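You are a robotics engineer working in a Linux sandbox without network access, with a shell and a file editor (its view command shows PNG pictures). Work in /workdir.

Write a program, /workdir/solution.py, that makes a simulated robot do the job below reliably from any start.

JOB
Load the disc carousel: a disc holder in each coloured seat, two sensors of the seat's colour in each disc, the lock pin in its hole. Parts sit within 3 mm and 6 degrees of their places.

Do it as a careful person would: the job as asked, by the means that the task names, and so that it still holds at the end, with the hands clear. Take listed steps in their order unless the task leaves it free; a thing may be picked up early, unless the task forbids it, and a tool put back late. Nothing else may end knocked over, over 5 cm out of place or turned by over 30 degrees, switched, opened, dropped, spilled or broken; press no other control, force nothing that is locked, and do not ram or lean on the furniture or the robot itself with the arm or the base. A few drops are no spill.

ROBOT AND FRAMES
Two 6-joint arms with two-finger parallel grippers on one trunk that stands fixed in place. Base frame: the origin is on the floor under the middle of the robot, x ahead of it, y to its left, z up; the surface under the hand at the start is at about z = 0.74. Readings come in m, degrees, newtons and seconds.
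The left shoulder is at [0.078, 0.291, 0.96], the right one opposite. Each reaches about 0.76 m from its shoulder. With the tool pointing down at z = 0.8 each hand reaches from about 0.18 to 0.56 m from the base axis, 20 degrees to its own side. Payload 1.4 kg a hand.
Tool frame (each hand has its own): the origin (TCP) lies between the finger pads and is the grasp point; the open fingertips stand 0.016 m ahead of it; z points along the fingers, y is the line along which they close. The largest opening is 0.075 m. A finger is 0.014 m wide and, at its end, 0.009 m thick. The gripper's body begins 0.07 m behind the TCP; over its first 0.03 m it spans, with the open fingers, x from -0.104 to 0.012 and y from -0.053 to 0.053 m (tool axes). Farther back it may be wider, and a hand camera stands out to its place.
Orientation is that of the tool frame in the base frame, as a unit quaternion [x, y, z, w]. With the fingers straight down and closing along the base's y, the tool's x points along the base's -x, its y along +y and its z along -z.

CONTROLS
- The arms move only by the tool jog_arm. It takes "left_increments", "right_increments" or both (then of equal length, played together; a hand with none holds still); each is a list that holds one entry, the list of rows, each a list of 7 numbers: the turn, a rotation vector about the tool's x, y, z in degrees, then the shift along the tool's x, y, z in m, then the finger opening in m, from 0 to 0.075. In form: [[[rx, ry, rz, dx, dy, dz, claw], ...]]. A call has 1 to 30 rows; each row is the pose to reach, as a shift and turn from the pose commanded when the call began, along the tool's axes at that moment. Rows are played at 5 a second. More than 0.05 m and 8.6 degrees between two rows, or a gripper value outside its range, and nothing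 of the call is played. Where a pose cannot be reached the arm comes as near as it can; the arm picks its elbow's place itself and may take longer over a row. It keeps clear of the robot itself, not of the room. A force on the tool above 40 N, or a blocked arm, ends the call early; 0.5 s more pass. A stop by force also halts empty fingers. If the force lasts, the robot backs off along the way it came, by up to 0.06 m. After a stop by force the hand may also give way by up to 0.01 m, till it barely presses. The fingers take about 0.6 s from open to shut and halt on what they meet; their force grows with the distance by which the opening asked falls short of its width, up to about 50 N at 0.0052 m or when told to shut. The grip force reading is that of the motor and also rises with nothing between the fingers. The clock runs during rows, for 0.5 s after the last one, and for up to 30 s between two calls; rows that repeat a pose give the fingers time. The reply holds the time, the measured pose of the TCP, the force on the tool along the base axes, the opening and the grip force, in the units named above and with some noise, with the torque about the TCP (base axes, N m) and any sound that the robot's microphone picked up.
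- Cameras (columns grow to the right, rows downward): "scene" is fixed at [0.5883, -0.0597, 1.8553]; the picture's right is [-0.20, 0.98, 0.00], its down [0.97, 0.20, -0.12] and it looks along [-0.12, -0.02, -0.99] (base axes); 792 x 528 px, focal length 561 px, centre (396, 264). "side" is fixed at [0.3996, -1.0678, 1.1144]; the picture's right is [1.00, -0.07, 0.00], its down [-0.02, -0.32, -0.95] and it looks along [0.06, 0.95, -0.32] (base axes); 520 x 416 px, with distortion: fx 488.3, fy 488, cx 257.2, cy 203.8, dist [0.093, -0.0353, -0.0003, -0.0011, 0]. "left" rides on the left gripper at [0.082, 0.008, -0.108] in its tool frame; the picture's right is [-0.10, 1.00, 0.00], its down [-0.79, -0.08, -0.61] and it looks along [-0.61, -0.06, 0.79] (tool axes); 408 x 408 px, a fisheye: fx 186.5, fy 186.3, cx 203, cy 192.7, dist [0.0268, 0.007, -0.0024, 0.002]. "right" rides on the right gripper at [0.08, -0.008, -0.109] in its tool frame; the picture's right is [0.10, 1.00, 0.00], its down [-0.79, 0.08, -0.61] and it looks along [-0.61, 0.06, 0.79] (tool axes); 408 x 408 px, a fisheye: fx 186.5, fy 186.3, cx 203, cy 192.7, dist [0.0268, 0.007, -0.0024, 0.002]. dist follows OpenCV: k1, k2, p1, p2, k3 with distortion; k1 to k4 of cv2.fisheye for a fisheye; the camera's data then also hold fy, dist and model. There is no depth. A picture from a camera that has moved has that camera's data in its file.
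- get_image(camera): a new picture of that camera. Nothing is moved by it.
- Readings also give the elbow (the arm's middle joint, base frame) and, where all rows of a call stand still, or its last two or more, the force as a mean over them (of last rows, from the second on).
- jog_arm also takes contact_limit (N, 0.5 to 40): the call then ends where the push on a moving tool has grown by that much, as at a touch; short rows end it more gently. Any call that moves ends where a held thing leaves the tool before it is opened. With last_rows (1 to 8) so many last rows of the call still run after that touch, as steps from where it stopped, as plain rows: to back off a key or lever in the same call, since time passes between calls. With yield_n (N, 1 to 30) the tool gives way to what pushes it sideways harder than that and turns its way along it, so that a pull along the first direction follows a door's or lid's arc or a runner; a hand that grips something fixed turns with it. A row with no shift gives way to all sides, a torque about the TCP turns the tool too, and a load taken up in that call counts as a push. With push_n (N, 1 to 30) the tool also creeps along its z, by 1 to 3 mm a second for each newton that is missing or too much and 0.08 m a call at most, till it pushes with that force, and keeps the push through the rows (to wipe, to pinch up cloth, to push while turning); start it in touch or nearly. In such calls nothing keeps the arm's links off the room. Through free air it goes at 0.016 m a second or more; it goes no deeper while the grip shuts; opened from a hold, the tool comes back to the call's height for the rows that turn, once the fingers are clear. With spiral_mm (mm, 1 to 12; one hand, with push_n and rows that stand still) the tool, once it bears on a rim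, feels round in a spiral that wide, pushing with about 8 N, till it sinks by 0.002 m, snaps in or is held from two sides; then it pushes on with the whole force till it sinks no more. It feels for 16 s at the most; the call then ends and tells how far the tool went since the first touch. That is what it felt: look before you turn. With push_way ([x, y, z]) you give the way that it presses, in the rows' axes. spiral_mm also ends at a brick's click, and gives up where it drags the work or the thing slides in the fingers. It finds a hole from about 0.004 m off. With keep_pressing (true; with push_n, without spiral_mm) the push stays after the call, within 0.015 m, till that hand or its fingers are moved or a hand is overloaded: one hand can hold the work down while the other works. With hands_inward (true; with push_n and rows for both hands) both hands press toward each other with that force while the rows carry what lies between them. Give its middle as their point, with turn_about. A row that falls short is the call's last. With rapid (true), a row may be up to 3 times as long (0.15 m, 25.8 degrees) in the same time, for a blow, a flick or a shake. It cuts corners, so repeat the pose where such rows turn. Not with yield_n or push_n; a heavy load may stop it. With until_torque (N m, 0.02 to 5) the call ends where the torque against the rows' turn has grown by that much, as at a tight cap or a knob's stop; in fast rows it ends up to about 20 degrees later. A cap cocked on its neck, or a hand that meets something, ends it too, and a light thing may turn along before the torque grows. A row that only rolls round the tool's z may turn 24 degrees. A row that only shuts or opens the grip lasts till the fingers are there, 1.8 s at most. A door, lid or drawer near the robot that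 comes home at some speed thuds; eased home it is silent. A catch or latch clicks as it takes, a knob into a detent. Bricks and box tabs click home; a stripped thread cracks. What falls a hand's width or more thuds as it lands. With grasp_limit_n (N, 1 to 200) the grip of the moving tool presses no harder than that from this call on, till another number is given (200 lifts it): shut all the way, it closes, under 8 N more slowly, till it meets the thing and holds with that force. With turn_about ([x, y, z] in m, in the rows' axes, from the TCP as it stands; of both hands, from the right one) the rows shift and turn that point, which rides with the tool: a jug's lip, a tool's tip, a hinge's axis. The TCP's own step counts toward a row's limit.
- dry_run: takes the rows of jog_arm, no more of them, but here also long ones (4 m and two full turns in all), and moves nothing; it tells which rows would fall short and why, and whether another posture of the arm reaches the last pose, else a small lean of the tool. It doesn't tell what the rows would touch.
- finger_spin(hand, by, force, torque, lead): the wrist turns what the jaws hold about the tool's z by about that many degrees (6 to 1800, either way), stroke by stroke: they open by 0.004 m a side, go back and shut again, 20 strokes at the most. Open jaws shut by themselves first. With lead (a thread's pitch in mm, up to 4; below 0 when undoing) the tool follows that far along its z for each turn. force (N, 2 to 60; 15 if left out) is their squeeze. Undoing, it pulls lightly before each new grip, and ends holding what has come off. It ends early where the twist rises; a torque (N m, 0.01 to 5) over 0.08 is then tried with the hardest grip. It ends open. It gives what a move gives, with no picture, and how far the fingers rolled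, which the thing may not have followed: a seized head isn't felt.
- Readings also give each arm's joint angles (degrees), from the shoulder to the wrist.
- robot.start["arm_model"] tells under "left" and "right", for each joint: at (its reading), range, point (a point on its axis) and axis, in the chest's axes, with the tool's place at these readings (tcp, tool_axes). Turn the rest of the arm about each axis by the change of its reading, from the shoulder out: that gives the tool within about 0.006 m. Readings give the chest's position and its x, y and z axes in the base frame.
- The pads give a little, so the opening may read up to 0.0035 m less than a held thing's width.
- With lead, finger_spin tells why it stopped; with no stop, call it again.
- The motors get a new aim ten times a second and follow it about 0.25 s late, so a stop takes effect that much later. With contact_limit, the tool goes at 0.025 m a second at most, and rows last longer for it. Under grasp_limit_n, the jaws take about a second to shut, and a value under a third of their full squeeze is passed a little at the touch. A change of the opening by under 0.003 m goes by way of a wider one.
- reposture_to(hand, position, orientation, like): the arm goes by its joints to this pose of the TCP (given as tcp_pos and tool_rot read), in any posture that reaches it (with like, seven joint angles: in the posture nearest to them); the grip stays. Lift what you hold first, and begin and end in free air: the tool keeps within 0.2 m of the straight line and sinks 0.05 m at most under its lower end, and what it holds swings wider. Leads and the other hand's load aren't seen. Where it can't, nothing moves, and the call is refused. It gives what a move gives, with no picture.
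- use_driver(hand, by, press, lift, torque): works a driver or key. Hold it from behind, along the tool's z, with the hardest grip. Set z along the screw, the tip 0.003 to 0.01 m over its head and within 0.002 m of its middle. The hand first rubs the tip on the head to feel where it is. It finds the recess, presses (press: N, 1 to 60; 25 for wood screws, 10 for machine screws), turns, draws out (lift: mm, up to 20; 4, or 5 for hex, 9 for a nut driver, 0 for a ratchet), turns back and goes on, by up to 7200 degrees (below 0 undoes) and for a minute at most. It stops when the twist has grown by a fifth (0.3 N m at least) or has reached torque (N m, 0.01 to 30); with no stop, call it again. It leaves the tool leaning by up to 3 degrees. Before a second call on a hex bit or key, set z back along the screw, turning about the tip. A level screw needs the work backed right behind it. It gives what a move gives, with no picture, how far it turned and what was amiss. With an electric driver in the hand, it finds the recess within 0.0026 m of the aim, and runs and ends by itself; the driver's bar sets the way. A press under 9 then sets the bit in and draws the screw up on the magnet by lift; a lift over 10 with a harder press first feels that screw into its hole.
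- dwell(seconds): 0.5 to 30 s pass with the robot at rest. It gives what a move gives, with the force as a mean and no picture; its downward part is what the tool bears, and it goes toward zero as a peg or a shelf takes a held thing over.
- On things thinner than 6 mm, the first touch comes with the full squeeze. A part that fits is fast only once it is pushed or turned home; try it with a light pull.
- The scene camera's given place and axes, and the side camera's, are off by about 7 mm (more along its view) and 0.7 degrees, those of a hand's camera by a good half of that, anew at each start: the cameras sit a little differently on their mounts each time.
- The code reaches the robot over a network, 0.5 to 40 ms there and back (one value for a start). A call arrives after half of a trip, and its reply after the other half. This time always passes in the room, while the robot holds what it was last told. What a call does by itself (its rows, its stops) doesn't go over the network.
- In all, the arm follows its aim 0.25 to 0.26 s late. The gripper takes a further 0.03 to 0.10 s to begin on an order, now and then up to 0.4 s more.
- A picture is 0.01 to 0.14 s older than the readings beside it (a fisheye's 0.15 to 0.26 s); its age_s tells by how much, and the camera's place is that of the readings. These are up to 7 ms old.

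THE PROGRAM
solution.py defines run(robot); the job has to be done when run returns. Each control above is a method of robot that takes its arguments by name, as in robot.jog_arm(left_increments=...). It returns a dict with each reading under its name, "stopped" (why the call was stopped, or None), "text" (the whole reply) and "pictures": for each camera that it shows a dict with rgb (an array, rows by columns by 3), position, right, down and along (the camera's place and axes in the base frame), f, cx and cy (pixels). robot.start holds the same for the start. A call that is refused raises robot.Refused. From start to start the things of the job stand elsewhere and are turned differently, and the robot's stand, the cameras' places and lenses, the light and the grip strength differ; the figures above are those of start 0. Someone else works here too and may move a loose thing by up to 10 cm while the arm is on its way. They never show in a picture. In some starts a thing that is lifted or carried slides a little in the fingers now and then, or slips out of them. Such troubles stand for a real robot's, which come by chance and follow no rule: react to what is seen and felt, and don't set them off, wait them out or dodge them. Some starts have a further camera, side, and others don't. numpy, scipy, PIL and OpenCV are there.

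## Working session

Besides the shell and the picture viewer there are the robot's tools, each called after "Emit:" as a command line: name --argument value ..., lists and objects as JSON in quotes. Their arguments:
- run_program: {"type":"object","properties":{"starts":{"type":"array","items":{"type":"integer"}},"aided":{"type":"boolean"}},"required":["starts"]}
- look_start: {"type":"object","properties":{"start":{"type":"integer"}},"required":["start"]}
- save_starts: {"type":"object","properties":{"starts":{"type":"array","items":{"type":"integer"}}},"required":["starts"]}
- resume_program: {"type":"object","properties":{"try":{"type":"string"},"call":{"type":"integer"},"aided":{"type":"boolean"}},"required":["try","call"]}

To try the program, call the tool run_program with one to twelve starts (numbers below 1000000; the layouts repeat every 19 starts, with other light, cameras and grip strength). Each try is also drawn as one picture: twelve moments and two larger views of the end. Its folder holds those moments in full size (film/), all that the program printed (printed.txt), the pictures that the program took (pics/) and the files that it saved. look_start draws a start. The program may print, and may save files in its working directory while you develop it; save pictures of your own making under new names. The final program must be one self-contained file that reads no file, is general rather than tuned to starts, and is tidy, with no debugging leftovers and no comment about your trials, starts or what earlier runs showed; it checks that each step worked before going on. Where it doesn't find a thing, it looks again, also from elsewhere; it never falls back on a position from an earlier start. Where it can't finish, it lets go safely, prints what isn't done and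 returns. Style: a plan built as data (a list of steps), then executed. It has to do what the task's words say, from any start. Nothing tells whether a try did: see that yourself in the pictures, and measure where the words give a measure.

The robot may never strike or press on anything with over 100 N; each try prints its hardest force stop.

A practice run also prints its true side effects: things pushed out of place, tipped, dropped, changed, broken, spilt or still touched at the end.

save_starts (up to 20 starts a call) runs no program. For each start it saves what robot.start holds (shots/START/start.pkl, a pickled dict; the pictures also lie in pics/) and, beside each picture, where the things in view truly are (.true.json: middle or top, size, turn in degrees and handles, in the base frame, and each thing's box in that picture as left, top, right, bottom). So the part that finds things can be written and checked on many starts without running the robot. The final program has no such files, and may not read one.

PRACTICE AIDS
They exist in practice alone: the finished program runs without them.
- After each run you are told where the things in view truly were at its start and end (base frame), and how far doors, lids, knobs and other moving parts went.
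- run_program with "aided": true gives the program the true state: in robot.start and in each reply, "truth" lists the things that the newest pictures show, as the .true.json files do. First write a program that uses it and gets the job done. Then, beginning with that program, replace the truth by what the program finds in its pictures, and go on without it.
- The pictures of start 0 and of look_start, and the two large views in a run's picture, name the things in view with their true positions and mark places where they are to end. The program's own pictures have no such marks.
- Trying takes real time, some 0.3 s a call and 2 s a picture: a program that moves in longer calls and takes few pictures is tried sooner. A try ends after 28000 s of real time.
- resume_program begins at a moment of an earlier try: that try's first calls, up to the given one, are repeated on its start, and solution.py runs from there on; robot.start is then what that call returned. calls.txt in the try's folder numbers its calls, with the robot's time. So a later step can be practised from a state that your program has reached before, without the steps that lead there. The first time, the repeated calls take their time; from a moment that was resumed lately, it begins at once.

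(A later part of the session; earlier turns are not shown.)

```bash
cd /workdir; cat src/p1_shapes.py; cat src/p2_vision.py
```

```text
"""Load the disc carousel: five disc holders, two sensors in each, then the lock pin.

All work is done in the carousel's frame: origin on the table under its axle, x towards
the purple seat, z up. Lengths are in metres. The motors' readings are some degrees off,
so each arm is calibrated on the coloured seats, and every grasp and every insertion is
aimed with the hand's camera.
"""
from collections import Counter, namedtuple
from dataclasses import dataclass
from itertools import product

import cv2
import numpy as np
from scipy import ndimage
from scipy.spatial.transform import Rotation

MM = 0.001
DEG = np.pi / 180
X, Y, Z = np.eye(3)


class Trouble(Exception):
    """A step did not work."""


# ---------------------------------------------------------------- poses

def turn(axis, angle):
    """Rotation matrices about one unit axis."""
    x, y, z = axis
    cross = np.array([[0, -z, y], [z, 0, -x], [-y, x, 0]])
    angle = np.asarray(angle, float)[..., None, None]
    return np.eye(3) + np.sin(angle) * cross + (1 - np.cos(angle)) * (cross @ cross)


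def pose(rotation=np.eye(3), position=(0, 0, 0)):
    position = np.asarray(position, float)
    frames = np.zeros(np.broadcast_shapes(rotation.shape[:-2], position.shape[:-1]) + (4, 4))
    frames[..., :3, :3], frames[..., :3, 3], frames[..., 3, 3] = rotation, position, 1
    return frames


def inverse(frame):
    return np.linalg.inv(frame)


def moved(frame, points):
    """The points of a frame, in its parent frame."""
    return points @ np.swapaxes(frame[..., :3, :3], -1, -2) + frame[..., None, :3, 3]


def lifted(frame, height):
    return pose(position=height * Z) @ frame


def backed(tool, distance):
    """A tool frame drawn back as nearly upward as the fingers can slide along what is between them."""
    return pose(position=distance * unit(Z - tool[2, 1] * tool[:3, 1])) @ tool


def standing(x, y, z=0.0, yaw=0.0):
    return pose(turn(Z, yaw), (x, y, z))


def yaw_of(frame):
    return np.arctan2(frame[1, 0], frame[0, 0])


def levelled(frame, like):
    """A frame with the height and the attitude of another one."""
    return pose(turn(Z, yaw_of(frame @ inverse(like))) @ like[:3, :3], (*frame[:2, 3], like[2, 3]))


def nudge(steps):
    """The frames of (shift, rotation vector) six-vectors."""
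    steps = np.asarray(steps, float)
    rotation = Rotation.from_rotvec(steps[..., 3:].reshape(-1, 3)).as_matrix()
    return pose(rotation.reshape(steps.shape[:-1] + (3, 3)), steps[..., :3])


def steps_of(frames):
    """The inverse of nudge."""
    vectors = Rotation.from_matrix(frames[..., :3, :3].reshape(-1, 3, 3)).as_rotvec()
    return np.concatenate([frames[..., :3, 3], vectors.reshape(frames.shape[:-2] + (3,))], -1)


def pointing(heading, tilt):
    """Tool axes with the fingers down, tilted towards a heading; they close across it."""
    return turn(Z, heading) @ turn(Y, -np.asarray(tilt)) @ np.diag([-1.0, 1.0, -1.0])


def unit(vectors):
    return vectors / (np.linalg.norm(vectors, axis=-1, keepdims=True) + 1e-12)


def shortfall(value, enough, scale):
    return (np.maximum(enough - value, 0) / scale) ** 2


# ---------------------------------------------------------------- shapes

class Section:
    """A convex cross-section: a box with round corners, cut off at x = flat (all in mm)."""

    def __init__(self, half_x, half_y, corner=0.0, flat=np.inf):
        self.half, self.corner, self.flat = np.array([half_x, half_y]) * MM, corner * MM, flat * MM
        angles = (np.arange(144) + 0.5) * 2.5 * DEG
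        points = 1.5 * self.half * np.c_[np.cos(angles), np.sin(angles)]
        for _ in range(2):
            slopes = [self.gap(points + step) - self.gap(points - step) for step in np.eye(2) * 1e-5]
            self.normals = unit(np.stack(slopes, -1))
            for _ in range(30):
                points = points * (1 - self.gap(points) / self.half.max() / 1.5)[:, None]
        self.points = points

    def gap(self, points):
        """The distance of points from the section; below zero inside it."""
        beyond = np.abs(points[..., :2]) - self.half + self.corner
        u, v = beyond[..., 0], beyond[..., 1]
        box = np.hypot(np.maximum(u, 0), np.maximum(v, 0)) + np.minimum(np.maximum(u, v), 0)
        return np.maximum(box - self.corner, points[..., 0] - self.flat)

    def prism(self, low, high):
        return np.vstack([np.c_[self.points[::4], np.full(36, z)] for z in (low, high)])


def circle(radius, flat=np.inf):
    return Section(radius, radius, radius, flat)


TABLE_HEIGHT = 0.74
PLATE, PLATE_BOTTOM, PLATE_TOP = circle(136.5), 34 * MM, 46 * MM
RING, RING_TOP = circle(37.3), 52 * MM
SEAT, SEAT_DEPTH = circle(29.65, flat=26.35), RING_TOP - PLATE_TOP
SEATS = {colour: standing(0, 0, PLATE_TOP, 72 * DEG * index) @ standing(92 * MM, 0)
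         for index, colour in enumerate(("purple", "red", "yellow", "green", "blue"))}
DISC, DISC_HEIGHT = circle(29, flat=25.3), 20 * MM
MARK, MARK_PLACE = Section(1.63, 11.1), standing(24.07 * MM, 0, 20.3 * MM)
SLOT, SLOT_DEPTH = Section(6.25, 14.75, 4.75), 9 * MM
SLOTS = {"inner": standing(-13 * MM, 0, DISC_HEIGHT - SLOT_DEPTH),
         "outer": standing(13 * MM, 0, DISC_HEIGHT - SLOT_DEPTH)}
HUB = circle(33)
LOCK_RING, LOCK_HOLE, LOCK_DEPTH = circle(12.1), circle(8), 24 * MM
LOCK = standing(-116 * MM, 0, PLATE_TOP - LOCK_DEPTH)

# A kind of part: its bulk; its head, which is told by colour; the stem under that; where it is gripped.
Kind = namedtuple("Kind", "name bulk height head head_low head_top stem grip_height fallen")
DISC_KIND = Kind("disc holder", DISC, DISC_HEIGHT, DISC, 1.5 * MM, DISC_HEIGHT, None, 18 * MM, circle(31))
SENSOR_KIND = Kind("sensor", Section(5.5, 14, 3), 36 * MM, Section(5.3, 12.55, 3.5), 21.3 * MM, 36.7 * MM,
                   Section(5.4, 13, 3), 26 * MM, circle(23))
PIN_KIND = Kind("lock pin", circle(11.5), 46 * MM, circle(11.1), 24 * MM, 43.5 * MM, circle(4.5), 39 * MM, circle(25))
KINDS = (DISC_KIND, SENSOR_KIND, PIN_KIND)


def head_of(kind):
    return (kind.head_low + kind.head_top) / 2 * Z


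def resting(kind, attitude):
    """The frame of a part that rests on the table, turned somehow, with its middle over the origin."""
    lowest = (kind.bulk.prism(0, kind.height) @ attitude[2]).min()
    return pose(attitude, (*(-kind.height / 2 * attitude[:2, 2]), -lowest))


# The parts by colour: kind, number, paint, and hue and saturation against the table's colour.
Sort = namedtuple("Sort", "kind count paint hue saturation")
SORTS = {"black": Sort(DISC_KIND, 5, None, None, None),
         "green": Sort(SENSOR_KIND, 2, (55, 150, 75), 125, 0.55),
         "blue": Sort(SENSOR_KIND, 2, (55, 105, 205), -138, 0.55),
         "purple": Sort(SENSOR_KIND, 2, (150, 70, 180), -59, 0.40),
         "red": Sort(SENSOR_KIND, 2, (210, 55, 55), 3, 0.95),
         "yellow": Sort(SENSOR_KIND, 2, (235, 180, 45), 36, 0.80),
         "orange": Sort(PIN_KIND, 1, (230, 80, 35), 11, 1.2)}


def similar(colour, other):
    """Whether two colours may be taken for each other."""
    return "black" in (colour, other) or abs(SORTS[colour].hue - SORTS[other].hue) < 20


# Upright prisms that the hands keep clear of: the carousel's foot, racks and bin, and its plate above the table.
Obstacle = namedtuple("Obstacle", "section frame top")
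FURNITURE = [Obstacle(Section(136, 80), standing(0, 0), 12 * MM),
             Obstacle(Section(20, 111), standing(-3 * MM, -292 * MM), 13 * MM),
             Obstacle(Section(20, 111), standing(-95 * MM, -292 * MM), 13 * MM),
             Obstacle(Section(24, 24), standing(91 * MM, -235 * MM), 31 * MM),
             Obstacle(Section(120, 95), standing(395 * MM, 390 * MM), 130 * MM)]
STATION = [*FURNITURE, Obstacle(PLATE, standing(0, 0), PLATE_TOP),
           *[Obstacle(RING, seat, RING_TOP) for seat in SEATS.values()]]
NEAR_EDGE = -0.19
CARD_WIDTH, CARD_LEAN = 436 * MM, 29 * DEG


def card_gaps(card, points):
    """The distance of points from the instruction card, which leans back from the frame at the middle of its foot."""
    x, y, z = np.moveaxis(moved(inverse(card), points), -1, 0)
    return np.maximum(np.minimum(z, 0.3) * np.sin(CARD_LEAN) - x * np.cos(CARD_LEAN), np.abs(y) - CARD_WIDTH / 2)


def least_gaps(points, obstacles):
    """The least distance of each set of points from some obstacles, up to 2 cm."""
    least, low, high = np.full(len(points), 0.02), points.min(1), points.max(1)
    for section, frame, top in obstacles:
        beyond = np.maximum(low - frame[:3, 3], frame[:3, 3] - high)[:, :2].max(1)
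        near = (beyond < np.linalg.norm(section.half) + 0.02) & (low[:, 2] < top + 0.02)
        if near.any():
            aside, above = section.gap(moved(inverse(frame), points[near])), points[near, :, 2] - top
            gaps = np.where((aside > 0) & (above > 0), np.hypot(aside, above), np.maximum(aside, above))
            least[near] = np.minimum(least[near], gaps.min(1))
    return least


# A finger's outline along the tool's z: z, near edge, far edge, thickness.
FINGER = MM * np.array([[17, 6.1, -6.2, 2.4], [8, 6.5, -14.2, 3.7], [0, 6.4, -20.3, 5.1],
                        [-10, 6.4, -26.5, 7.0], [-20, 7.1, -32.8, 10.3], [-32, 6.9, -40.7, 15.4],
                        [-44, 7.3, -49.9, 20.1], [-50, 12, -90, 23], [-70, 12, -90, 23]])
# The room that a finger needs, as boxes that reach back from their z.
FINGER_ROOM = MM * np.array([[19.5, 7, -7, 9], [14, 7, -15, 9], [7.5, 7, -31, 9.4], [-4.5, 7, -50, 18],
                             [-18, 7, -72, 18], [-27, 7, -90, 24], [-38, 7, -98, 31]])
PAD = 10 * MM * Z
WIDEST = 75 * MM


def finger_points(shape, opening):
    """The corners of both fingers, by finger and section."""
    z, near, far, thickness = shape.T
    finger = np.stack([np.c_[x, opening / 2 + y, z] for x in (near, far) for y in (0 * thickness, thickness)], 1)
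    return np.stack([finger, finger * (1, -1, 1)])


def finger_gaps(tools, shut, opening, obstacles):
    """For each tool frame: about how far fingers that open or shut stay from the obstacles' top edges, up to 2 cm."""
    rims = np.vstack([moved(frame, np.c_[section.points, np.full(len(section.points), top - frame[2, 3])])
                      for section, frame, top in obstacles])
    near = (rims > tools[:, :3, 3].min(0) - 0.12) & (rims < tools[:, :3, 3].max(0) + 0.12)
    x, y, z = np.moveaxis(moved(inverse(tools), rims[near.all(1)]), -1, 0)
    y, stroke = np.abs(y) - opening / 2, (opening - shut) / 2
    close = (y > -0.02 - stroke) & (y < 0.05) & (x < 0.03) & (z < 0.04 + np.minimum(x / 2, 0))
    x, y, z, least = x[close], y[close], z[close], np.full(len(tools), 0.02)
    gaps = [np.max([x - near, far - x, -y - stroke, y - thickness, z - tip], 0)
            for tip, near, far, thickness in FINGER_ROOM]
    np.minimum.at(least, close.nonzero()[0], np.min(gaps, 0))
    return least


def box_points(low, high, counts):
    axes = [np.linspace(*span) for span in zip(low, high, counts)]
    return MM * np.stack(np.meshgrid(*axes), -1).reshape(-1, 3)


BODY = box_points((-104, -53, -70), (12, 53, -100), (7, 7, 2))
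CAMERA_BOX = box_points((-13, -13, -26), (13, 13, 1), (3, 3, 2))


def hand_points(opening, mount):
    return np.vstack([finger_points(FINGER_ROOM, opening).reshape(-1, 3), BODY, moved(mount, CAMERA_BOX)])


# The robot keeps balls on either side of each hand (x, y, z, radius) off its upper arm and its shoulder plate.
HAND_BALLS = MM * np.array([[x, side * y, z, radius] for side in (1, -1) for x, y, z, radius in (
    (9, 49, 16, 19), (-5, 42, -10, 38), (1, 55, -45, 32), (-83, 45, -59, 44),
    (-34, 26, -46, 61), (-33, 0, -137, 77), (81, 4, -126, 38))])
TRUNK_CENTRE, TRUNK_HALF, ARM_RADIUS = np.array([0, 0, 0.8235]), np.array([0.14, 0.42, 0.0235]), 28 * MM
# That plate as the cameras see it, and its front in tiles, with a margin.
TRUNK, TRUNK_TOP = Section(163, 437), 0.859
TRUNK_TILES = [box_points((x - 40, y, 859), (x, y + 25, 859), (2, 2, 1))
               for x in (92, 132, 172) for y in range(-450, 450, 25)]


@dataclass(eq=False)
class Part:
    colour: str
    frame: np.ndarray
    error: float = np.inf
    match: float = 0.0
    view: object = None

    @property
    def kind(self):
        return SORTS[self.colour].kind

    @property
    def upright(self):
        return bool(self.frame[2, 2] > 0.94)

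    @property
    def on_table(self):
        return self.solid[:, 2].min() < 3 * MM

    @property
    def solid(self):
        return moved(self.frame, self.kind.bulk.prism(0, self.kind.height))

    @property
    def top(self):
        return self.solid[:, 2].max()

    @property
    def obstacle(self):
        if self.upright:
            return Obstacle(self.kind.bulk, self.frame, self.top)
        return Obstacle(self.kind.fallen, pose(position=self.solid.mean(0)), self.top)

    @property
    def head(self):
        return moved(self.frame, head_of(self.kind)[None])[0]

    @property
    def merit(self):
        return self.match ** 2 / self.error

    def distance(self, other):
        return np.linalg.norm((self.head - other.head)[:2])

    def may_be(self, other):
        """Whether this sighting may be of a part that is known already."""
        doubt = 2 * self.error * (self.colour == other.colour)
        return self.distance(other) < self.kind.bulk.half.min() + other.kind.bulk.half.min() + doubt


# ---------------------------------------------------------------- pictures

def camera_pose(picture):
    axes = np.c_[picture["right"], picture["down"], picture["along"]]
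    return pose(Rotation.from_matrix(axes).as_matrix(), picture["position"])


class View:
    """A picture, its camera's pose, and which of its pixels are hidden."""

    def __init__(self, picture, frame):
        self.lens, self.frame, self.located = picture, frame, False
        self.rgb = picture["rgb"].astype(np.float32)
        self.border = np.zeros(self.rgb.shape[:2], np.uint8)
        if picture.get("model") == "fisheye":
            rows, columns = np.indices(self.border.shape)
            self.border[np.hypot(columns - picture["cx"], rows - picture["cy"]) > 1.16 * picture["f"]] = 1
        self.hidden = self.border.copy()

    def pixels(self, points):
        """Where points given in the camera's frame show."""
        lens, across, depth = self.lens, points[..., :2], points[..., 2:]
        focal = np.array([lens["f"], lens.get("fy", lens["f"])])
        centre = np.array([lens["cx"], lens["cy"]])
        if lens.get("model") != "fisheye":
            return focal * across / np.maximum(depth, MM) + centre - 0.5
        radius = np.hypot(across[..., :1], across[..., 1:]) + 1e-12
        angle = np.minimum(np.arctan2(radius, depth), 1.6)
        return focal * across / radius * angle * np.polyval([*lens["dist"][::-1], 1], angle ** 2) + centre

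    def project(self, points):
        return self.pixels((points - self.frame[:3, 3]) @ self.frame[:3, :3])

    def cover(self, solids):
        """A mask of the pixels of convex solids, each given by its corners."""
        mask = np.zeros_like(self.hidden)
< truncated lines 357-563 >
... lambda eye: edges(colour, eye, seated)) for view, hidden, *_ in sights]
    fit = fit_edges(sights, np.array(spread), reaches)
    return frame @ nudge(fit.steps), fit


# ---------------------------------------------------------------- finding things

def peak_of(scores):
    return np.unravel_index(scores.argmax(), scores.shape)


def round_kernel(inner, outer, step):
    span = np.arange(-round(outer / step), round(outer / step) + 1) * step
    radius = np.hypot(span[:, None], span[None, :])
    kernel = ((radius >= inner) & (radius <= outer)).astype(np.float32)
    return kernel / kernel.sum()


def find_seats(view, centre, half, yaws):
    """The carousel's frame, roughly, from where the five coloured rings show."""
    step = 3 * MM
    grid, pixels = view.plan(np.subtract(centre, half), np.add(centre, half), RING_TOP, step)
    colours, seen = view.sample(pixels, view.hidden)
    rings = {}
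    for colour in SEATS:
        tinted = (colours @ tint_of(colour) * seen).astype(np.float32)
        band, inside, outside = [cv2.filter2D(tinted, -1, round_kernel(a * MM, b * MM, step))
                                 for a, b in ((29.5, 37.5), (0, 25), (40, 44))]
        rings[colour] = np.sqrt(np.maximum(band - (inside + outside) / 2, 0))
    best = (-1, None)
    for yaw in yaws:
        scores = sum(ndimage.shift(rings[colour], -(turn(Z, yaw) @ seat[:3, 3])[:2] / step, order=0)
                     for colour, seat in SEATS.items())
        if scores.max() > best[0]:
            best = (scores.max(), standing(*grid[peak_of(scores)][:2], 0, yaw))
    return best[1]


def table_colour(view, hidden):
    """The table's colour in a view."""
    _, pixels = view.plan((-0.17, -0.5), (0.2, 0.5), 0, 8 * MM)
    colours, seen = view.sample(pixels, hidden)
    colours = colours[seen & (colours.min(-1) > 50)]
    if len(colours) < 50:
        return np.array([140.0, 160.0, 175.0])
    warmth = colours[:, 0] / colours[:, 2]
    return np.median(colours[warmth <= np.percentile(warmth, 60)], 0)


def likeness(colours, table, colour):
    """How well pixels agree with a sort of part, or with the table: from 0 to 1."""
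    relative = (np.maximum(colours, 0) + 4) / (table + 4)
    red, green, blue = np.moveaxis(relative, -1, 0)
    brightness = (red + green + blue) / 3
    chroma = ((2 * red - green - blue) / np.sqrt(6) + 1j * (green - blue) / np.sqrt(2)) / brightness
    if colour in ("table", "black"):
        plain = np.clip(3 - np.abs(chroma) / 0.04, 0, 1) * np.clip((brightness - 0.4) / 0.15, 0, 1)
        dark = np.clip((0.9 - brightness) / 0.12, 0, 1) * np.clip(5 - np.abs(chroma) / 0.1, 0, 1)
        return plain if colour == "table" else dark * (1 - plain)
    sort = SORTS[colour]
    off_hue = np.abs(np.angle(chroma * np.exp(-1j * sort.hue * DEG))) / DEG
    leeway = 11 if abs(sort.hue) < 45 else 22
    return np.clip(np.abs(chroma) / sort.saturation * 4 - 1.3, 0, 1) * np.clip(2 - off_hue / leeway, 0, 1)


def within(view, pixels, corners):
    """How far pixels belong to a convex solid: from 0 to 1."""
    outline = cv2.convexHull(view.project(corners).astype(np.float32))[:, 0]
    normals = unit(np.roll(outline, -1, 0) - outline)[:, ::-1] * (1, -1)
    return np.clip(0.5 - (pixels @ normals.T - (outline * normals).sum(1)).max(1, initial=-np.inf), 0, 1)


def overlap(view, hidden, table, colour, frames):
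    """How well a part at each of some frames explains the colours round its head: from 0 to 1."""
    kind, centre = SORTS[colour].kind, Part(colour, frames[0]).head
    half = kind.head.half.max() + 12 * MM
    _, pixels = view.plan(centre[:2] - half, centre[:2] + half, centre[2], half / 20)
    colours, seen = view.sample(pixels, hidden)
    alike = likeness(colours, table, colour)[seen]
    scores = []
    for frame in frames:
        inside = within(view, pixels[seen], moved(frame, kind.head.prism(kind.head_low, kind.head_top)))
        if kind.stem and (view.frame - frame)[:3, 3] @ frame[:3, 2] < kind.head_low:
            inside *= 1 - within(view, pixels[seen], moved(frame, kind.stem.prism(0, kind.head_low)))
        scores.append(np.minimum(inside, alike).sum() / (np.maximum(inside, alike).sum() + 1e-6))
    return np.array(scores) * min(1.0, seen.mean() / 0.6)


def mark_yaw(view, hidden, frame):
    """The yaw at which a disc's white mark and slots show best."""
    yaws = np.arange(0, 360, 4) * DEG
    mark = box_points((23, -9, 20), (24, 9, 20), (2, 7, 1))
    beside = np.vstack([box_points((19, side * 16, 20), (21, side * 17, 20), (2, 2, 1)) for side in (-1, 1)]
                       + [box_points((-23.5, -9, 20), (-25, 9, 20), (2, 5, 1)),
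                          box_points((0, -20, 20), (0, 20, 20), (1, 9, 1))])
    frames = pose(turn(Z, yaws), frame[:3, 3])
    levels = []
    for points in (mark, beside):
        colours, seen = view.sample(view.project(moved(frames, points)), hidden)
        levels.append((colours.min(-1) * seen).sum(1) / np.maximum(seen.sum(1), 4))
    return yaws[np.argmax(levels[0] - levels[1])]


def examine(view, hidden, table, colour, frame):
    """The part that stands about at a frame, fitted to its outline."""
    kind = SORTS[colour].kind
    ray = view.frame[:3, 3] - frame[:3, 3]
    grain, steep = np.linalg.norm(ray) / view.lens["f"], max(unit(ray)[2], 0.05)
    reach, error = np.clip(4 * MM / grain, 2, 6), (grain + (1 - steep) * (1 if view.located else 4) * MM) / steep
    if kind is DISC_KIND:
        frame = standing(*frame[:3, 3], mark_yaw(view, hidden, frame))
        frame, _ = fit_part([(view, hidden)], colour, frame, (4 * MM, 4 * MM, 0, 0, 0, 0), (reach, 2))
        frame = standing(*frame[:3, 3], mark_yaw(view, hidden, frame))
    elif kind is SENSOR_KIND:
        frames = [standing(*frame[:3, 3], yaw) for yaw in np.arange(0, 180, 12) * DEG]
        frame = frames[overlap(view, hidden, table, colour, frames).argmax()]
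    spread = (3 * MM, 3 * MM, 0, 0, 0, 0 if kind is PIN_KIND else 10 * DEG)
    frame, fit = fit_part([(view, hidden)], colour, frame, spread, (reach, 2.5, 2, 1.5))
    return Part(colour, frame, error, overlap(view, hidden, table, colour, [frame])[0] * np.sqrt(fit.share), view)


def bare(view, hidden, table, points):
    """The share of some points at which a view shows the bare table."""
    colours, seen = view.sample(view.project(points)[None], hidden)
    return (likeness(colours, table, "table") * seen).mean()


def vanished(view, hidden, table, part):
    """Whether a view shows the bare table where a part's head should be."""
    core = part.kind.head.prism(part.kind.head_low, part.kind.head_top) * (0.6, 0.6, 1)
    return bare(view, hidden, table, moved(part.frame, core)) > 0.7


def find_parts(view, hidden, table, colour, low, high):
    """The parts of a colour that stand on the table within a rectangle, with how well each matches."""
    kind, step, rim, parts = SORTS[colour].kind, 2 * MM, 50 * MM, []
    grid, pixels = view.plan(np.subtract(low, rim), np.add(high, rim), head_of(kind)[2], step)
    colours, seen = view.sample(pixels, hidden)
    size, alike = kind.head.half.max(), likeness(colours, table, colour) * seen
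    inside, around = round_kernel(0, size, step), round_kernel(size + 6 * MM, size + 16 * MM, step)
    scores = cv2.GaussianBlur(cv2.filter2D(alike, -1, inside) - cv2.filter2D(alike, -1, around), (0, 0), 1.5)
    scores *= cv2.filter2D(likeness(colours, table, "table") * seen, -1, around) > 0.2
    scores *= ((grid[..., :2] > low) & (grid[..., :2] < high)).all(-1)
    while len(parts) < SORTS[colour].count + 2 and scores.max() > 0.25:
        centre = grid[peak_of(scores)]
        scores[np.linalg.norm(grid - centre, axis=-1) < 1.6 * size] = 0
        parts.append(examine(view, hidden, table, colour, standing(*centre[:2])))
    return parts


def find_blobs(sights, colour, low, high, heights):
    """Places at some heights at which several views agree on a part's colour.

    A sight is a view, its hidden pixels and the table's colour in it.
    """
    step, size = 3 * MM, SORTS[colour].kind.head.half.mean()
    kernels = round_kernel(0, size, step), round_kernel(size + 9 * MM, size + 18 * MM, step)
    grids, scores = [], []
    for height in np.arange(*heights, step):
        score = 0
        for view, hidden, table in sights:
            grid, pixels = view.plan(low, high, height, step)
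            colours, seen = view.sample(pixels, hidden)
            alike, seen = likeness(colours, table, colour) * seen, np.float32(seen)
            inside, around = [cv2.filter2D(alike, -1, kernel) / np.maximum(cv2.filter2D(seen, -1, kernel), 0.6)
                              for kernel in kernels]
            score = score + np.maximum(inside - around, 0) / len(sights)
        grids.append(grid)
        scores.append(cv2.GaussianBlur(score, (0, 0), 1))
    grids, scores, blobs = np.array(grids), ndimage.gaussian_filter1d(scores, 1, axis=0, mode="nearest"), []
    while len(blobs) < 3 and scores.max() > 0.22:
        blobs.append(grids[peak_of(scores)])
        scores[np.linalg.norm((grids - blobs[-1])[..., :2], axis=-1) < 2 * size] = 0
    return blobs


def detail(sights, part):
    """How clearly the details of a part show, whatever lies behind them: from 0 to 1."""
    levels = [0.4] * 10
    for view, hidden, _ in sights:
        edges = detail_edges(part.kind, (inverse(part.frame) @ view.frame)[:3, 3])
        sides = edges[:, 0] + np.array([-1.3, 1.3])[:, None, None] * MM * edges[:, 2]
        (inner, outer), seen = view.sample(view.project(moved(part.frame, sides)), hidden)
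        levels.extend(np.tanh(np.linalg.norm(inner - outer, axis=1) / 35)[seen.all(0)])
    return np.mean(levels)


def examine_stray(sights, colour, head, obstacles):
    """The part whose head is about at a place, lying level or leaning on whatever is there."""
    def fitted(frame, level, reaches=(5, 4, 3, 2, 1.5), edges=all_edges):
        spread = np.kron(np.eye(2), frame[:3, :3].T) @ np.diag([5 * MM] * 3 + [12 * DEG * (not level)] * 2 + [12 * DEG])
        spread[:3, 3:] = np.cross(head_of(kind), spread[3:, 3:], axis=0)
        return fit_part(sights, colour, frame, spread, reaches, edges=edges)[0]

    def rolled(frame):
        frames = frame @ pose(turn(Z, np.arange(0, 360, 10) * DEG))
        scores = sum(overlap(*sight, colour, frames) for sight in sights)
        return frames[np.argmax(scores + [detail(sights, Part(colour, frame)) for frame in frames])]

    def made_level(frame):
        up, about = frame[2, :3], pose(position=head_of(kind))
        side = np.eye(3)[np.abs(up).argmax()] * np.sign(up)
        if kind is not SENSOR_KIND and not side[2]:
            side = unit(up * (1, 1, 0))
        return frame @ about @ pose(Rotation.align_vectors([up], [side])[0].as_matrix()) @ inverse(about)

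    def clues(frame):
        stem = moved(frame, np.linspace(3 * MM * Z, kind.height / 3 * Z, 4))
        return (detail(sights, Part(colour, frame)) - 0.6 - np.mean([bare(*sight, stem) for sight in sights])) / 2

    def judged(frame, level):
        rims = [kind.bulk.prism(z, kind.height - z) for z in np.linspace(0, kind.height / 2, 4)]
        bulk = moved(frame, np.vstack(rims))
        lowest, gap = bulk[:, 2].min(), least_gaps(bulk[None], obstacles)[0]
        if level and lowest < 4 * MM:
            frame, gap = lifted(frame, -lowest), min(gap, 0)
        matches = sorted(overlap(*sight, colour, [frame])[0] for sight in sights)[len(sights) // 3:]
        share = fit_part(sights, colour, frame, np.zeros(6), (1.5,))[1].share
        unsound = max(gap - 3 * MM, -gap - 7 * MM, -lowest - 3 * MM, 0) / (20 * MM) + 0.1 * (not level)
        return Part(colour, frame, MM, np.mean(matches) * np.sqrt(share) + clues(frame) - unsound)

    kind, parts = SORTS[colour].kind, []
    attitudes = np.array([turn(Z, heading) @ turn(Y, tilt * 30 * DEG) @ turn(Z, roll * DEG)
                          for tilt, count in enumerate((1, 6, 10, 16, 10, 6, 1))
                          for heading in np.arange(count) * 360 / count * DEG
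                          for roll in range(0, 180 if kind is SENSOR_KIND else 1, 30)])
    frames = pose(attitudes, head - attitudes @ head_of(kind))
    scores = np.mean([overlap(*sight, colour, frames) for sight in sights], 0) + [*map(clues, frames)]
    scores += np.abs(attitudes[:, 2, 2]) > 0.99
    for _ in range(6 if kind is DISC_KIND else 12):
        frame = frames[scores.argmax()]
        scores[frames[:, :3, 2] @ frame[:3, 2] > 0.8] = -np.inf
        frame = fitted(frame, True, (9, 7, 5), head_edges)
        frame = fitted(rolled(frame) if kind is DISC_KIND else frame, False)
        parts += [judged(frame, False), judged(fitted(made_level(frame), True), True)]
    return max(parts, key=lambda part: part.match)


def find_card(view):
    """The frame at the middle of the instruction card's foot: the straight line at which the free table ends."""
    step, hidden = 2 * MM, view.hidden | view.cover([PLATE.prism(0, RING_TOP)])
    grid, pixels = view.plan((0.14, -0.5), (0.5, 0.5), 0, step)
    colours, seen = view.sample(pixels, hidden)
    other = seen & (likeness(colours, table_colour(view, hidden), "table") < 0.5)
    other = ndimage.binary_opening(ndimage.binary_closing(other, np.ones((3, 3))), np.ones((10, 45)))
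    other[-1] = True
    x, y = grid[other.argmax(0), 0, 0], grid[0, :, 1]
    slopes, depths = np.arange(-0.25, 0.25, 0.005), np.arange(0.15, 0.35, step)
    nearness = np.maximum(1 - np.abs(x - slopes[:, None, None] * y - depths[:, None]) / (5 * MM), 0)
    slope, depth, middle = peak_of(ndimage.uniform_filter1d(nearness, round(CARD_WIDTH / step), mode="constant"))
    return standing(depths[depth] + slopes[slope] * y[middle], y[middle], 0, -np.arctan(slopes[slope]))


def find_floor(view):
    """Where the floor shows beyond the table's near edge, as tiles at the table's height."""
    hidden = view.hidden | view.cover([PLATE.prism(0, RING_TOP)])
    grid, pixels = view.plan((-0.4, -0.45), (-0.1, 0.45), 0, 2 * MM)
    colours, seen = view.sample(pixels, hidden)
    table = likeness(colours, table_colour(view, hidden), "table") * seen
    edge = grid[(table.sum(1) > 0.4 * seen.sum(1)).argmax(), 0, 0]
    return [box_points((-200, y, 0), (2, y + 40, 0), (2, 2, 1)) + edge * X for y in range(-720, 720, 40)]


def locate_carousel(picture):
    """The scene camera's view in the carousel's frame, and that frame in the base frame."""
    table = standing(0, 0, TABLE_HEIGHT)
    view = View(picture, inverse(table) @ camera_pose(picture))
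    rough = find_seats(view, (0.42, 0.0), (0.36, 0.5), np.arange(-180, 180, 3) * DEG)
    relative = inverse(view.frame) @ rough
    sight = (view, view.hidden, lambda steps: relative @ nudge(steps), seat_edges)
    fit = fit_edges([sight], np.array([6 * MM, 6 * MM, 0, 0, 0, 3 * DEG]), (4, 3, 2, 2))
    view.frame = inverse(relative @ nudge(fit.steps))
    return (view, table @ rough @ nudge(fit.steps)) if fit.matched > 120 else None
```

```bash
cd /workdir; sed -n 32,250p src/p2_vision.py
```

```text
        return self.pixels((points - self.frame[:3, 3]) @ self.frame[:3, :3])

    def cover(self, solids):
        """A mask of the pixels of convex solids, each given by its corners."""
        mask = np.zeros_like(self.hidden)
        for corners in solids:
            if ((corners - self.frame[:3, 3]) @ self.frame[:3, 2]).max() > 0:
                outline = cv2.convexHull(np.rint(self.project(corners) * 16).astype(np.int32))
                cv2.fillConvexPoly(mask, outline, 1, shift=4)
        return mask

    def sample(self, pixels, hidden):
        """The colours at pixels, and whether they are in sight."""
        if not pixels.size:
            return np.zeros(pixels.shape[:2] + (3,)), np.zeros(pixels.shape[:2], bool)
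        pixels = pixels.astype(np.float32)
        colours = cv2.remap(self.rgb, pixels, None, cv2.INTER_CUBIC)
        return colours, cv2.remap(hidden, pixels, None, cv2.INTER_NEAREST, borderValue=1) == 0

    def plan(self, low, high, height, step):
        """A level plane's grid points and their pixels; rows run along x."""
        x, y = [np.arange(a, b, step) for a, b in zip(low, high)]
        grid = np.stack(np.broadcast_arrays(x[:, None], y[None, :], height), -1)
        return grid, self.project(grid)


def hand_solids(tool, opening):
    fingers = finger_points(FINGER, opening)
    pieces = [finger[k:k + 2].reshape(-1, 3) for finger in fingers for k in range(len(FINGER) - 1)]
    return [moved(tool, piece) for piece in pieces + [BODY]]


def ring_solids(colour):
    inner, outer = SEAT.points[::6], RING.points[::6]
    return [moved(SEATS[colour], np.array([(*rim[k - n], z) for rim in (inner, outer) for n in (0, 1)
                                           for z in (0, SEAT_DEPTH)])) for k in range(len(inner))]


# ---------------------------------------------------------------- edges

# An edge is a row: point, direction along it, direction outward, and the tint that fades outward.
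BRIGHT, WARM = unit(np.ones(3)), unit(np.array([1.0, 0.0, -1.0]))


def tint_of(colour):
    paint = SORTS[colour].paint
    return -BRIGHT if paint is None else unit(paint - np.mean(paint))


def edge_rows(points, along, outward, tint):
    return np.stack(np.broadcast_arrays(points, along, outward, tint), 1)


def level_edges(points, heights, normals, tint):
    outward = np.c_[normals, np.zeros(len(normals))]
    return edge_rows(np.c_[points, heights], np.cross(Z, outward), outward, tint)


def moved_edges(frame, edges):
    edges = edges.copy()
    edges[:, :3] = edges[:, :3] @ frame[:3, :3].T
    edges[:, 0] += frame[:3, 3]
    return edges


def solid_edges(section, low, high, eye, tint):
    """The outline of a prism as it is seen from a point."""
    facing = ((eye[:2] - section.points) * section.normals).sum(1) > 0
    foot, top = [level_edges(section.points, np.full(len(facing), z), section.normals, tint) for z in (low, high)]
    foot[:, 2], top[facing, 2] = -Z, Z
    edges = [foot[::3][facing[::3]], top[::3][facing[::3] != (eye[2] > high)]]
    heights = np.arange(low + 2 * MM, high - 1.5 * MM, 2.5 * MM)
    for index in np.flatnonzero(facing != np.roll(facing, 1)):
        points = np.c_[np.tile(section.points[index], (len(heights), 1)), heights]
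        side = unit(np.cross(np.r_[eye[:2] - section.points[index], 0], Z))
        edges.append(edge_rows(points, Z, side * np.sign(side[:2] @ section.points[index]), tint))
    return np.concatenate(edges)


def pocket_edges(section, low, high, eye, tint):
    """The outline of what is seen of a pocket's floor; the tint is the floor's."""
    near = ((eye[:2] - section.points) * section.normals).sum(1) > 0
    own, other = np.where(near, high, low), np.where(near, low, high)
    through = eye[:2] + (section.points - eye[:2]) * ((eye[2] - other) / (eye[2] - own))[:, None]
    seen = section.gap(through) < -np.where(near, 0.1, 0.05) * (high - low)
    return level_edges(section.points, own, section.normals, tint)[::3][seen[::3]]


def seat_edges(eye):
    """The edges of the five coloured rings and of the black ring round the lock's hole."""
    edges = []
    for colour, seat in SEATS.items():
        local = moved(inverse(seat), eye[None])[0]
        ring = solid_edges(RING, 5 * MM, 6.4 * MM, local, tint_of(colour))
        floor = pocket_edges(SEAT, 3.6 * MM, 5.5 * MM, local, -tint_of(colour))
        edges.append(moved_edges(seat, np.concatenate([ring, floor])))
    for section, tint in ((LOCK_RING, -BRIGHT), (LOCK_HOLE, BRIGHT)):
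        heights = np.full(len(section.points), LOCK_DEPTH + 0.3 * MM)
        edges.append(moved_edges(LOCK, level_edges(section.points, heights, section.normals, tint)[::6]))
    return np.concatenate(edges)


def detail_edges(kind, eye):
    """The edges that tell which way up a part is: its stem, or a disc's mark and slots."""
    if kind.stem:
        edges = solid_edges(kind.stem, 0, kind.head_low, eye, WARM)
        return edges[edges[:, 0, 2] < kind.head_low]
    mark = solid_edges(MARK, 0, 0, moved(inverse(MARK_PLACE), eye[None])[0], BRIGHT)
    edges = [moved_edges(MARK_PLACE, mark[mark[:, 2, 0] < 0.5])]
    for slot in SLOTS.values():
        local = moved(inverse(slot), eye[None])[0]
        edges.append(moved_edges(slot, pocket_edges(SLOT, 0.3 * MM, SLOT_DEPTH - 0.8 * MM, local, BRIGHT))[::2])
    return np.concatenate(edges)[:None if eye[2] > 2 * DISC_HEIGHT else 0]


def head_edges(colour, eye, seated=False):
    """The outline of a part's head in the part's frame, for an eye given in that frame."""
    kind = SORTS[colour].kind
    edges = solid_edges(kind.head, kind.head_low, kind.head_top, eye, tint_of(colour))
    x, y, z = edges[:, 0].T
    marked = (x > DISC.flat - MM) & (np.abs(y) < 12.5 * MM) & (z > kind.head_low) & (eye[2] > 0)
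    return edges[~marked & ~(seated & (z < kind.head_top))] if kind is DISC_KIND else edges


def all_edges(colour, eye, seated=False):
    return np.concatenate([head_edges(colour, eye, seated), detail_edges(SORTS[colour].kind, eye)])


def part_edges(colour, eye, seated=False):
    """The edges of a part that show on any ground."""
    return (head_edges if SORTS[colour].kind.stem else all_edges)(colour, eye, seated)


def finger_edges(opening):
    """The outline of the fingers as the hand's camera sees it, in the tool frame."""
    heights = np.arange(13, -42, -2.5) * MM
    near, far, thickness = [np.interp(-heights, -FINGER[:, 0], column) for column in FINGER[:, 1:].T]
    outer = np.c_[near, opening / 2 + thickness, heights]
    inner = np.c_[far, np.full(len(far), opening / 2), heights][heights > -28 * MM]
    tip = np.array([[near[0], opening / 2 + 1.2 * MM, FINGER[0, 0]]])
    edges = np.concatenate([edge_rows(outer, np.gradient(outer, axis=0), Y, -BRIGHT),
                            edge_rows(inner, np.gradient(inner, axis=0), -Y, -BRIGHT),
                            edge_rows(tip, Y, Z, -BRIGHT)])
    mirrored = edges.copy()
    mirrored[:, :3, 1] *= -1
    return np.concatenate([edges, mirrored])


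def trace(view, hidden, frame, edges, reach):
    """Look across each edge, up to reach pixels, for the fall of its tint.

    The frame is the edges' in the camera's. Gives the edges' points that were found,
    the pixels and normals at which they were, and how many edges were in sight.
    """
    points = moved(frame, edges[:, 0])
    start = view.pixels(points)
    along, outward = [view.pixels(points + 1e-5 * unit(edges[:, k]) @ frame[:3, :3].T) - start
                      for k in (1, 2)]
    normals = unit(along[:, ::-1] * (1, -1))
    normals *= np.sign((normals * outward).sum(1, keepdims=True))
    offsets = np.arange(-reach - 2, reach + 2.01, 0.25)
    colours, seen = view.sample(start[:, None] + offsets[:, None] * normals[:, None], hidden)
    tinted = (colours * edges[:, None, 3]).sum(-1)
    fall = -4 * ndimage.gaussian_filter1d(tinted, 2.5, axis=1, order=1)
    seen = ndimage.minimum_filter1d(seen.astype(np.uint8), 13, axis=1) > 0
    peaks = (fall >= np.roll(fall, 1, 1)) & (fall >= np.roll(fall, -1, 1)) & (fall > 4) & seen
    merit = np.where(peaks & (np.abs(offsets) <= reach), fall / (1 + (offsets / reach) ** 2), 0)
    found = np.flatnonzero(merit.max(1) > 0)
    best = merit[found].argmax(1)
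    before, at, after = [fall[found, best + k] for k in (-1, 0, 1)]
    offset = offsets[best] + 0.125 * (before - after) / (before - 2 * at + after - 1e-9)
    pixels = start[found] + offset[:, None] * normals[found]
    return edges[found, 0], pixels, normals[found], seen[:, len(offsets) // 2].sum()


Fit = namedtuple("Fit", "steps information matched seen share")


def fit_edges(sights, spread, reaches):
    """The six-vector, near zero by the given spread, that lays edges on their pictures.

    A sight is a view, its hidden pixels, a function from six-vectors to the edges' frames
    in the camera's frame, and a function from the eye's place in that frame to the edges.
    """
    spread = np.diag(spread) if np.ndim(spread) == 1 else spread
    state, probes = np.zeros(6), np.vstack([np.zeros(6), 1e-6 * np.eye(6)])
    for reach in reaches:
        traces = []
        for view, hidden, frames, edges in sights:
            frame = frames(spread @ state)
            traces.append(trace(view, hidden, frame, edges(inverse(frame)[:3, 3]), reach))
        for _ in range(3):
            misses = np.hstack([((view.pixels(moved(frames(spread @ state + probes), points))
                                  - pixels) * normals).sum(-1)
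                                for (view, _, frames, _), (points, pixels, normals, _) in zip(sights, traces)])
            miss, slopes = misses[0], (misses[1:] - misses[0]) / 1e-6
            tolerance = reach / 4
            weights = 1 / (tolerance ** 2 + miss ** 2) / 4
            information = (slopes * weights) @ slopes.T
            state = state - np.linalg.solve(spread.T @ information @ spread + np.eye(6),
                                            spread.T @ (slopes @ (weights * miss)) + state)
    matched, seen = (np.abs(miss) < 0.8).sum(), sum(traced[3] for traced in traces)
    return Fit(spread @ state, information, matched, seen, matched / max(seen, 1))


def fit_part(sights, colour, frame, spread, reaches, seated=False, edges=part_edges):
    """A part's frame fitted to its edges in some views, each given with its hidden pixels.

    The spread is along and about the part's own axes.
    """
    sights = [(view, hidden, lambda steps, relative=inverse(view.frame) @ frame: relative @ nudge(steps),
               lambda eye: edges(colour, eye, seated)) for view, hidden, *_ in sights]
    fit = fit_edges(sights, np.array(spread), reaches)
    return frame @ nudge(fit.steps), fit


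# ---------------------------------------------------------------- finding things

def peak_of(scores):
```

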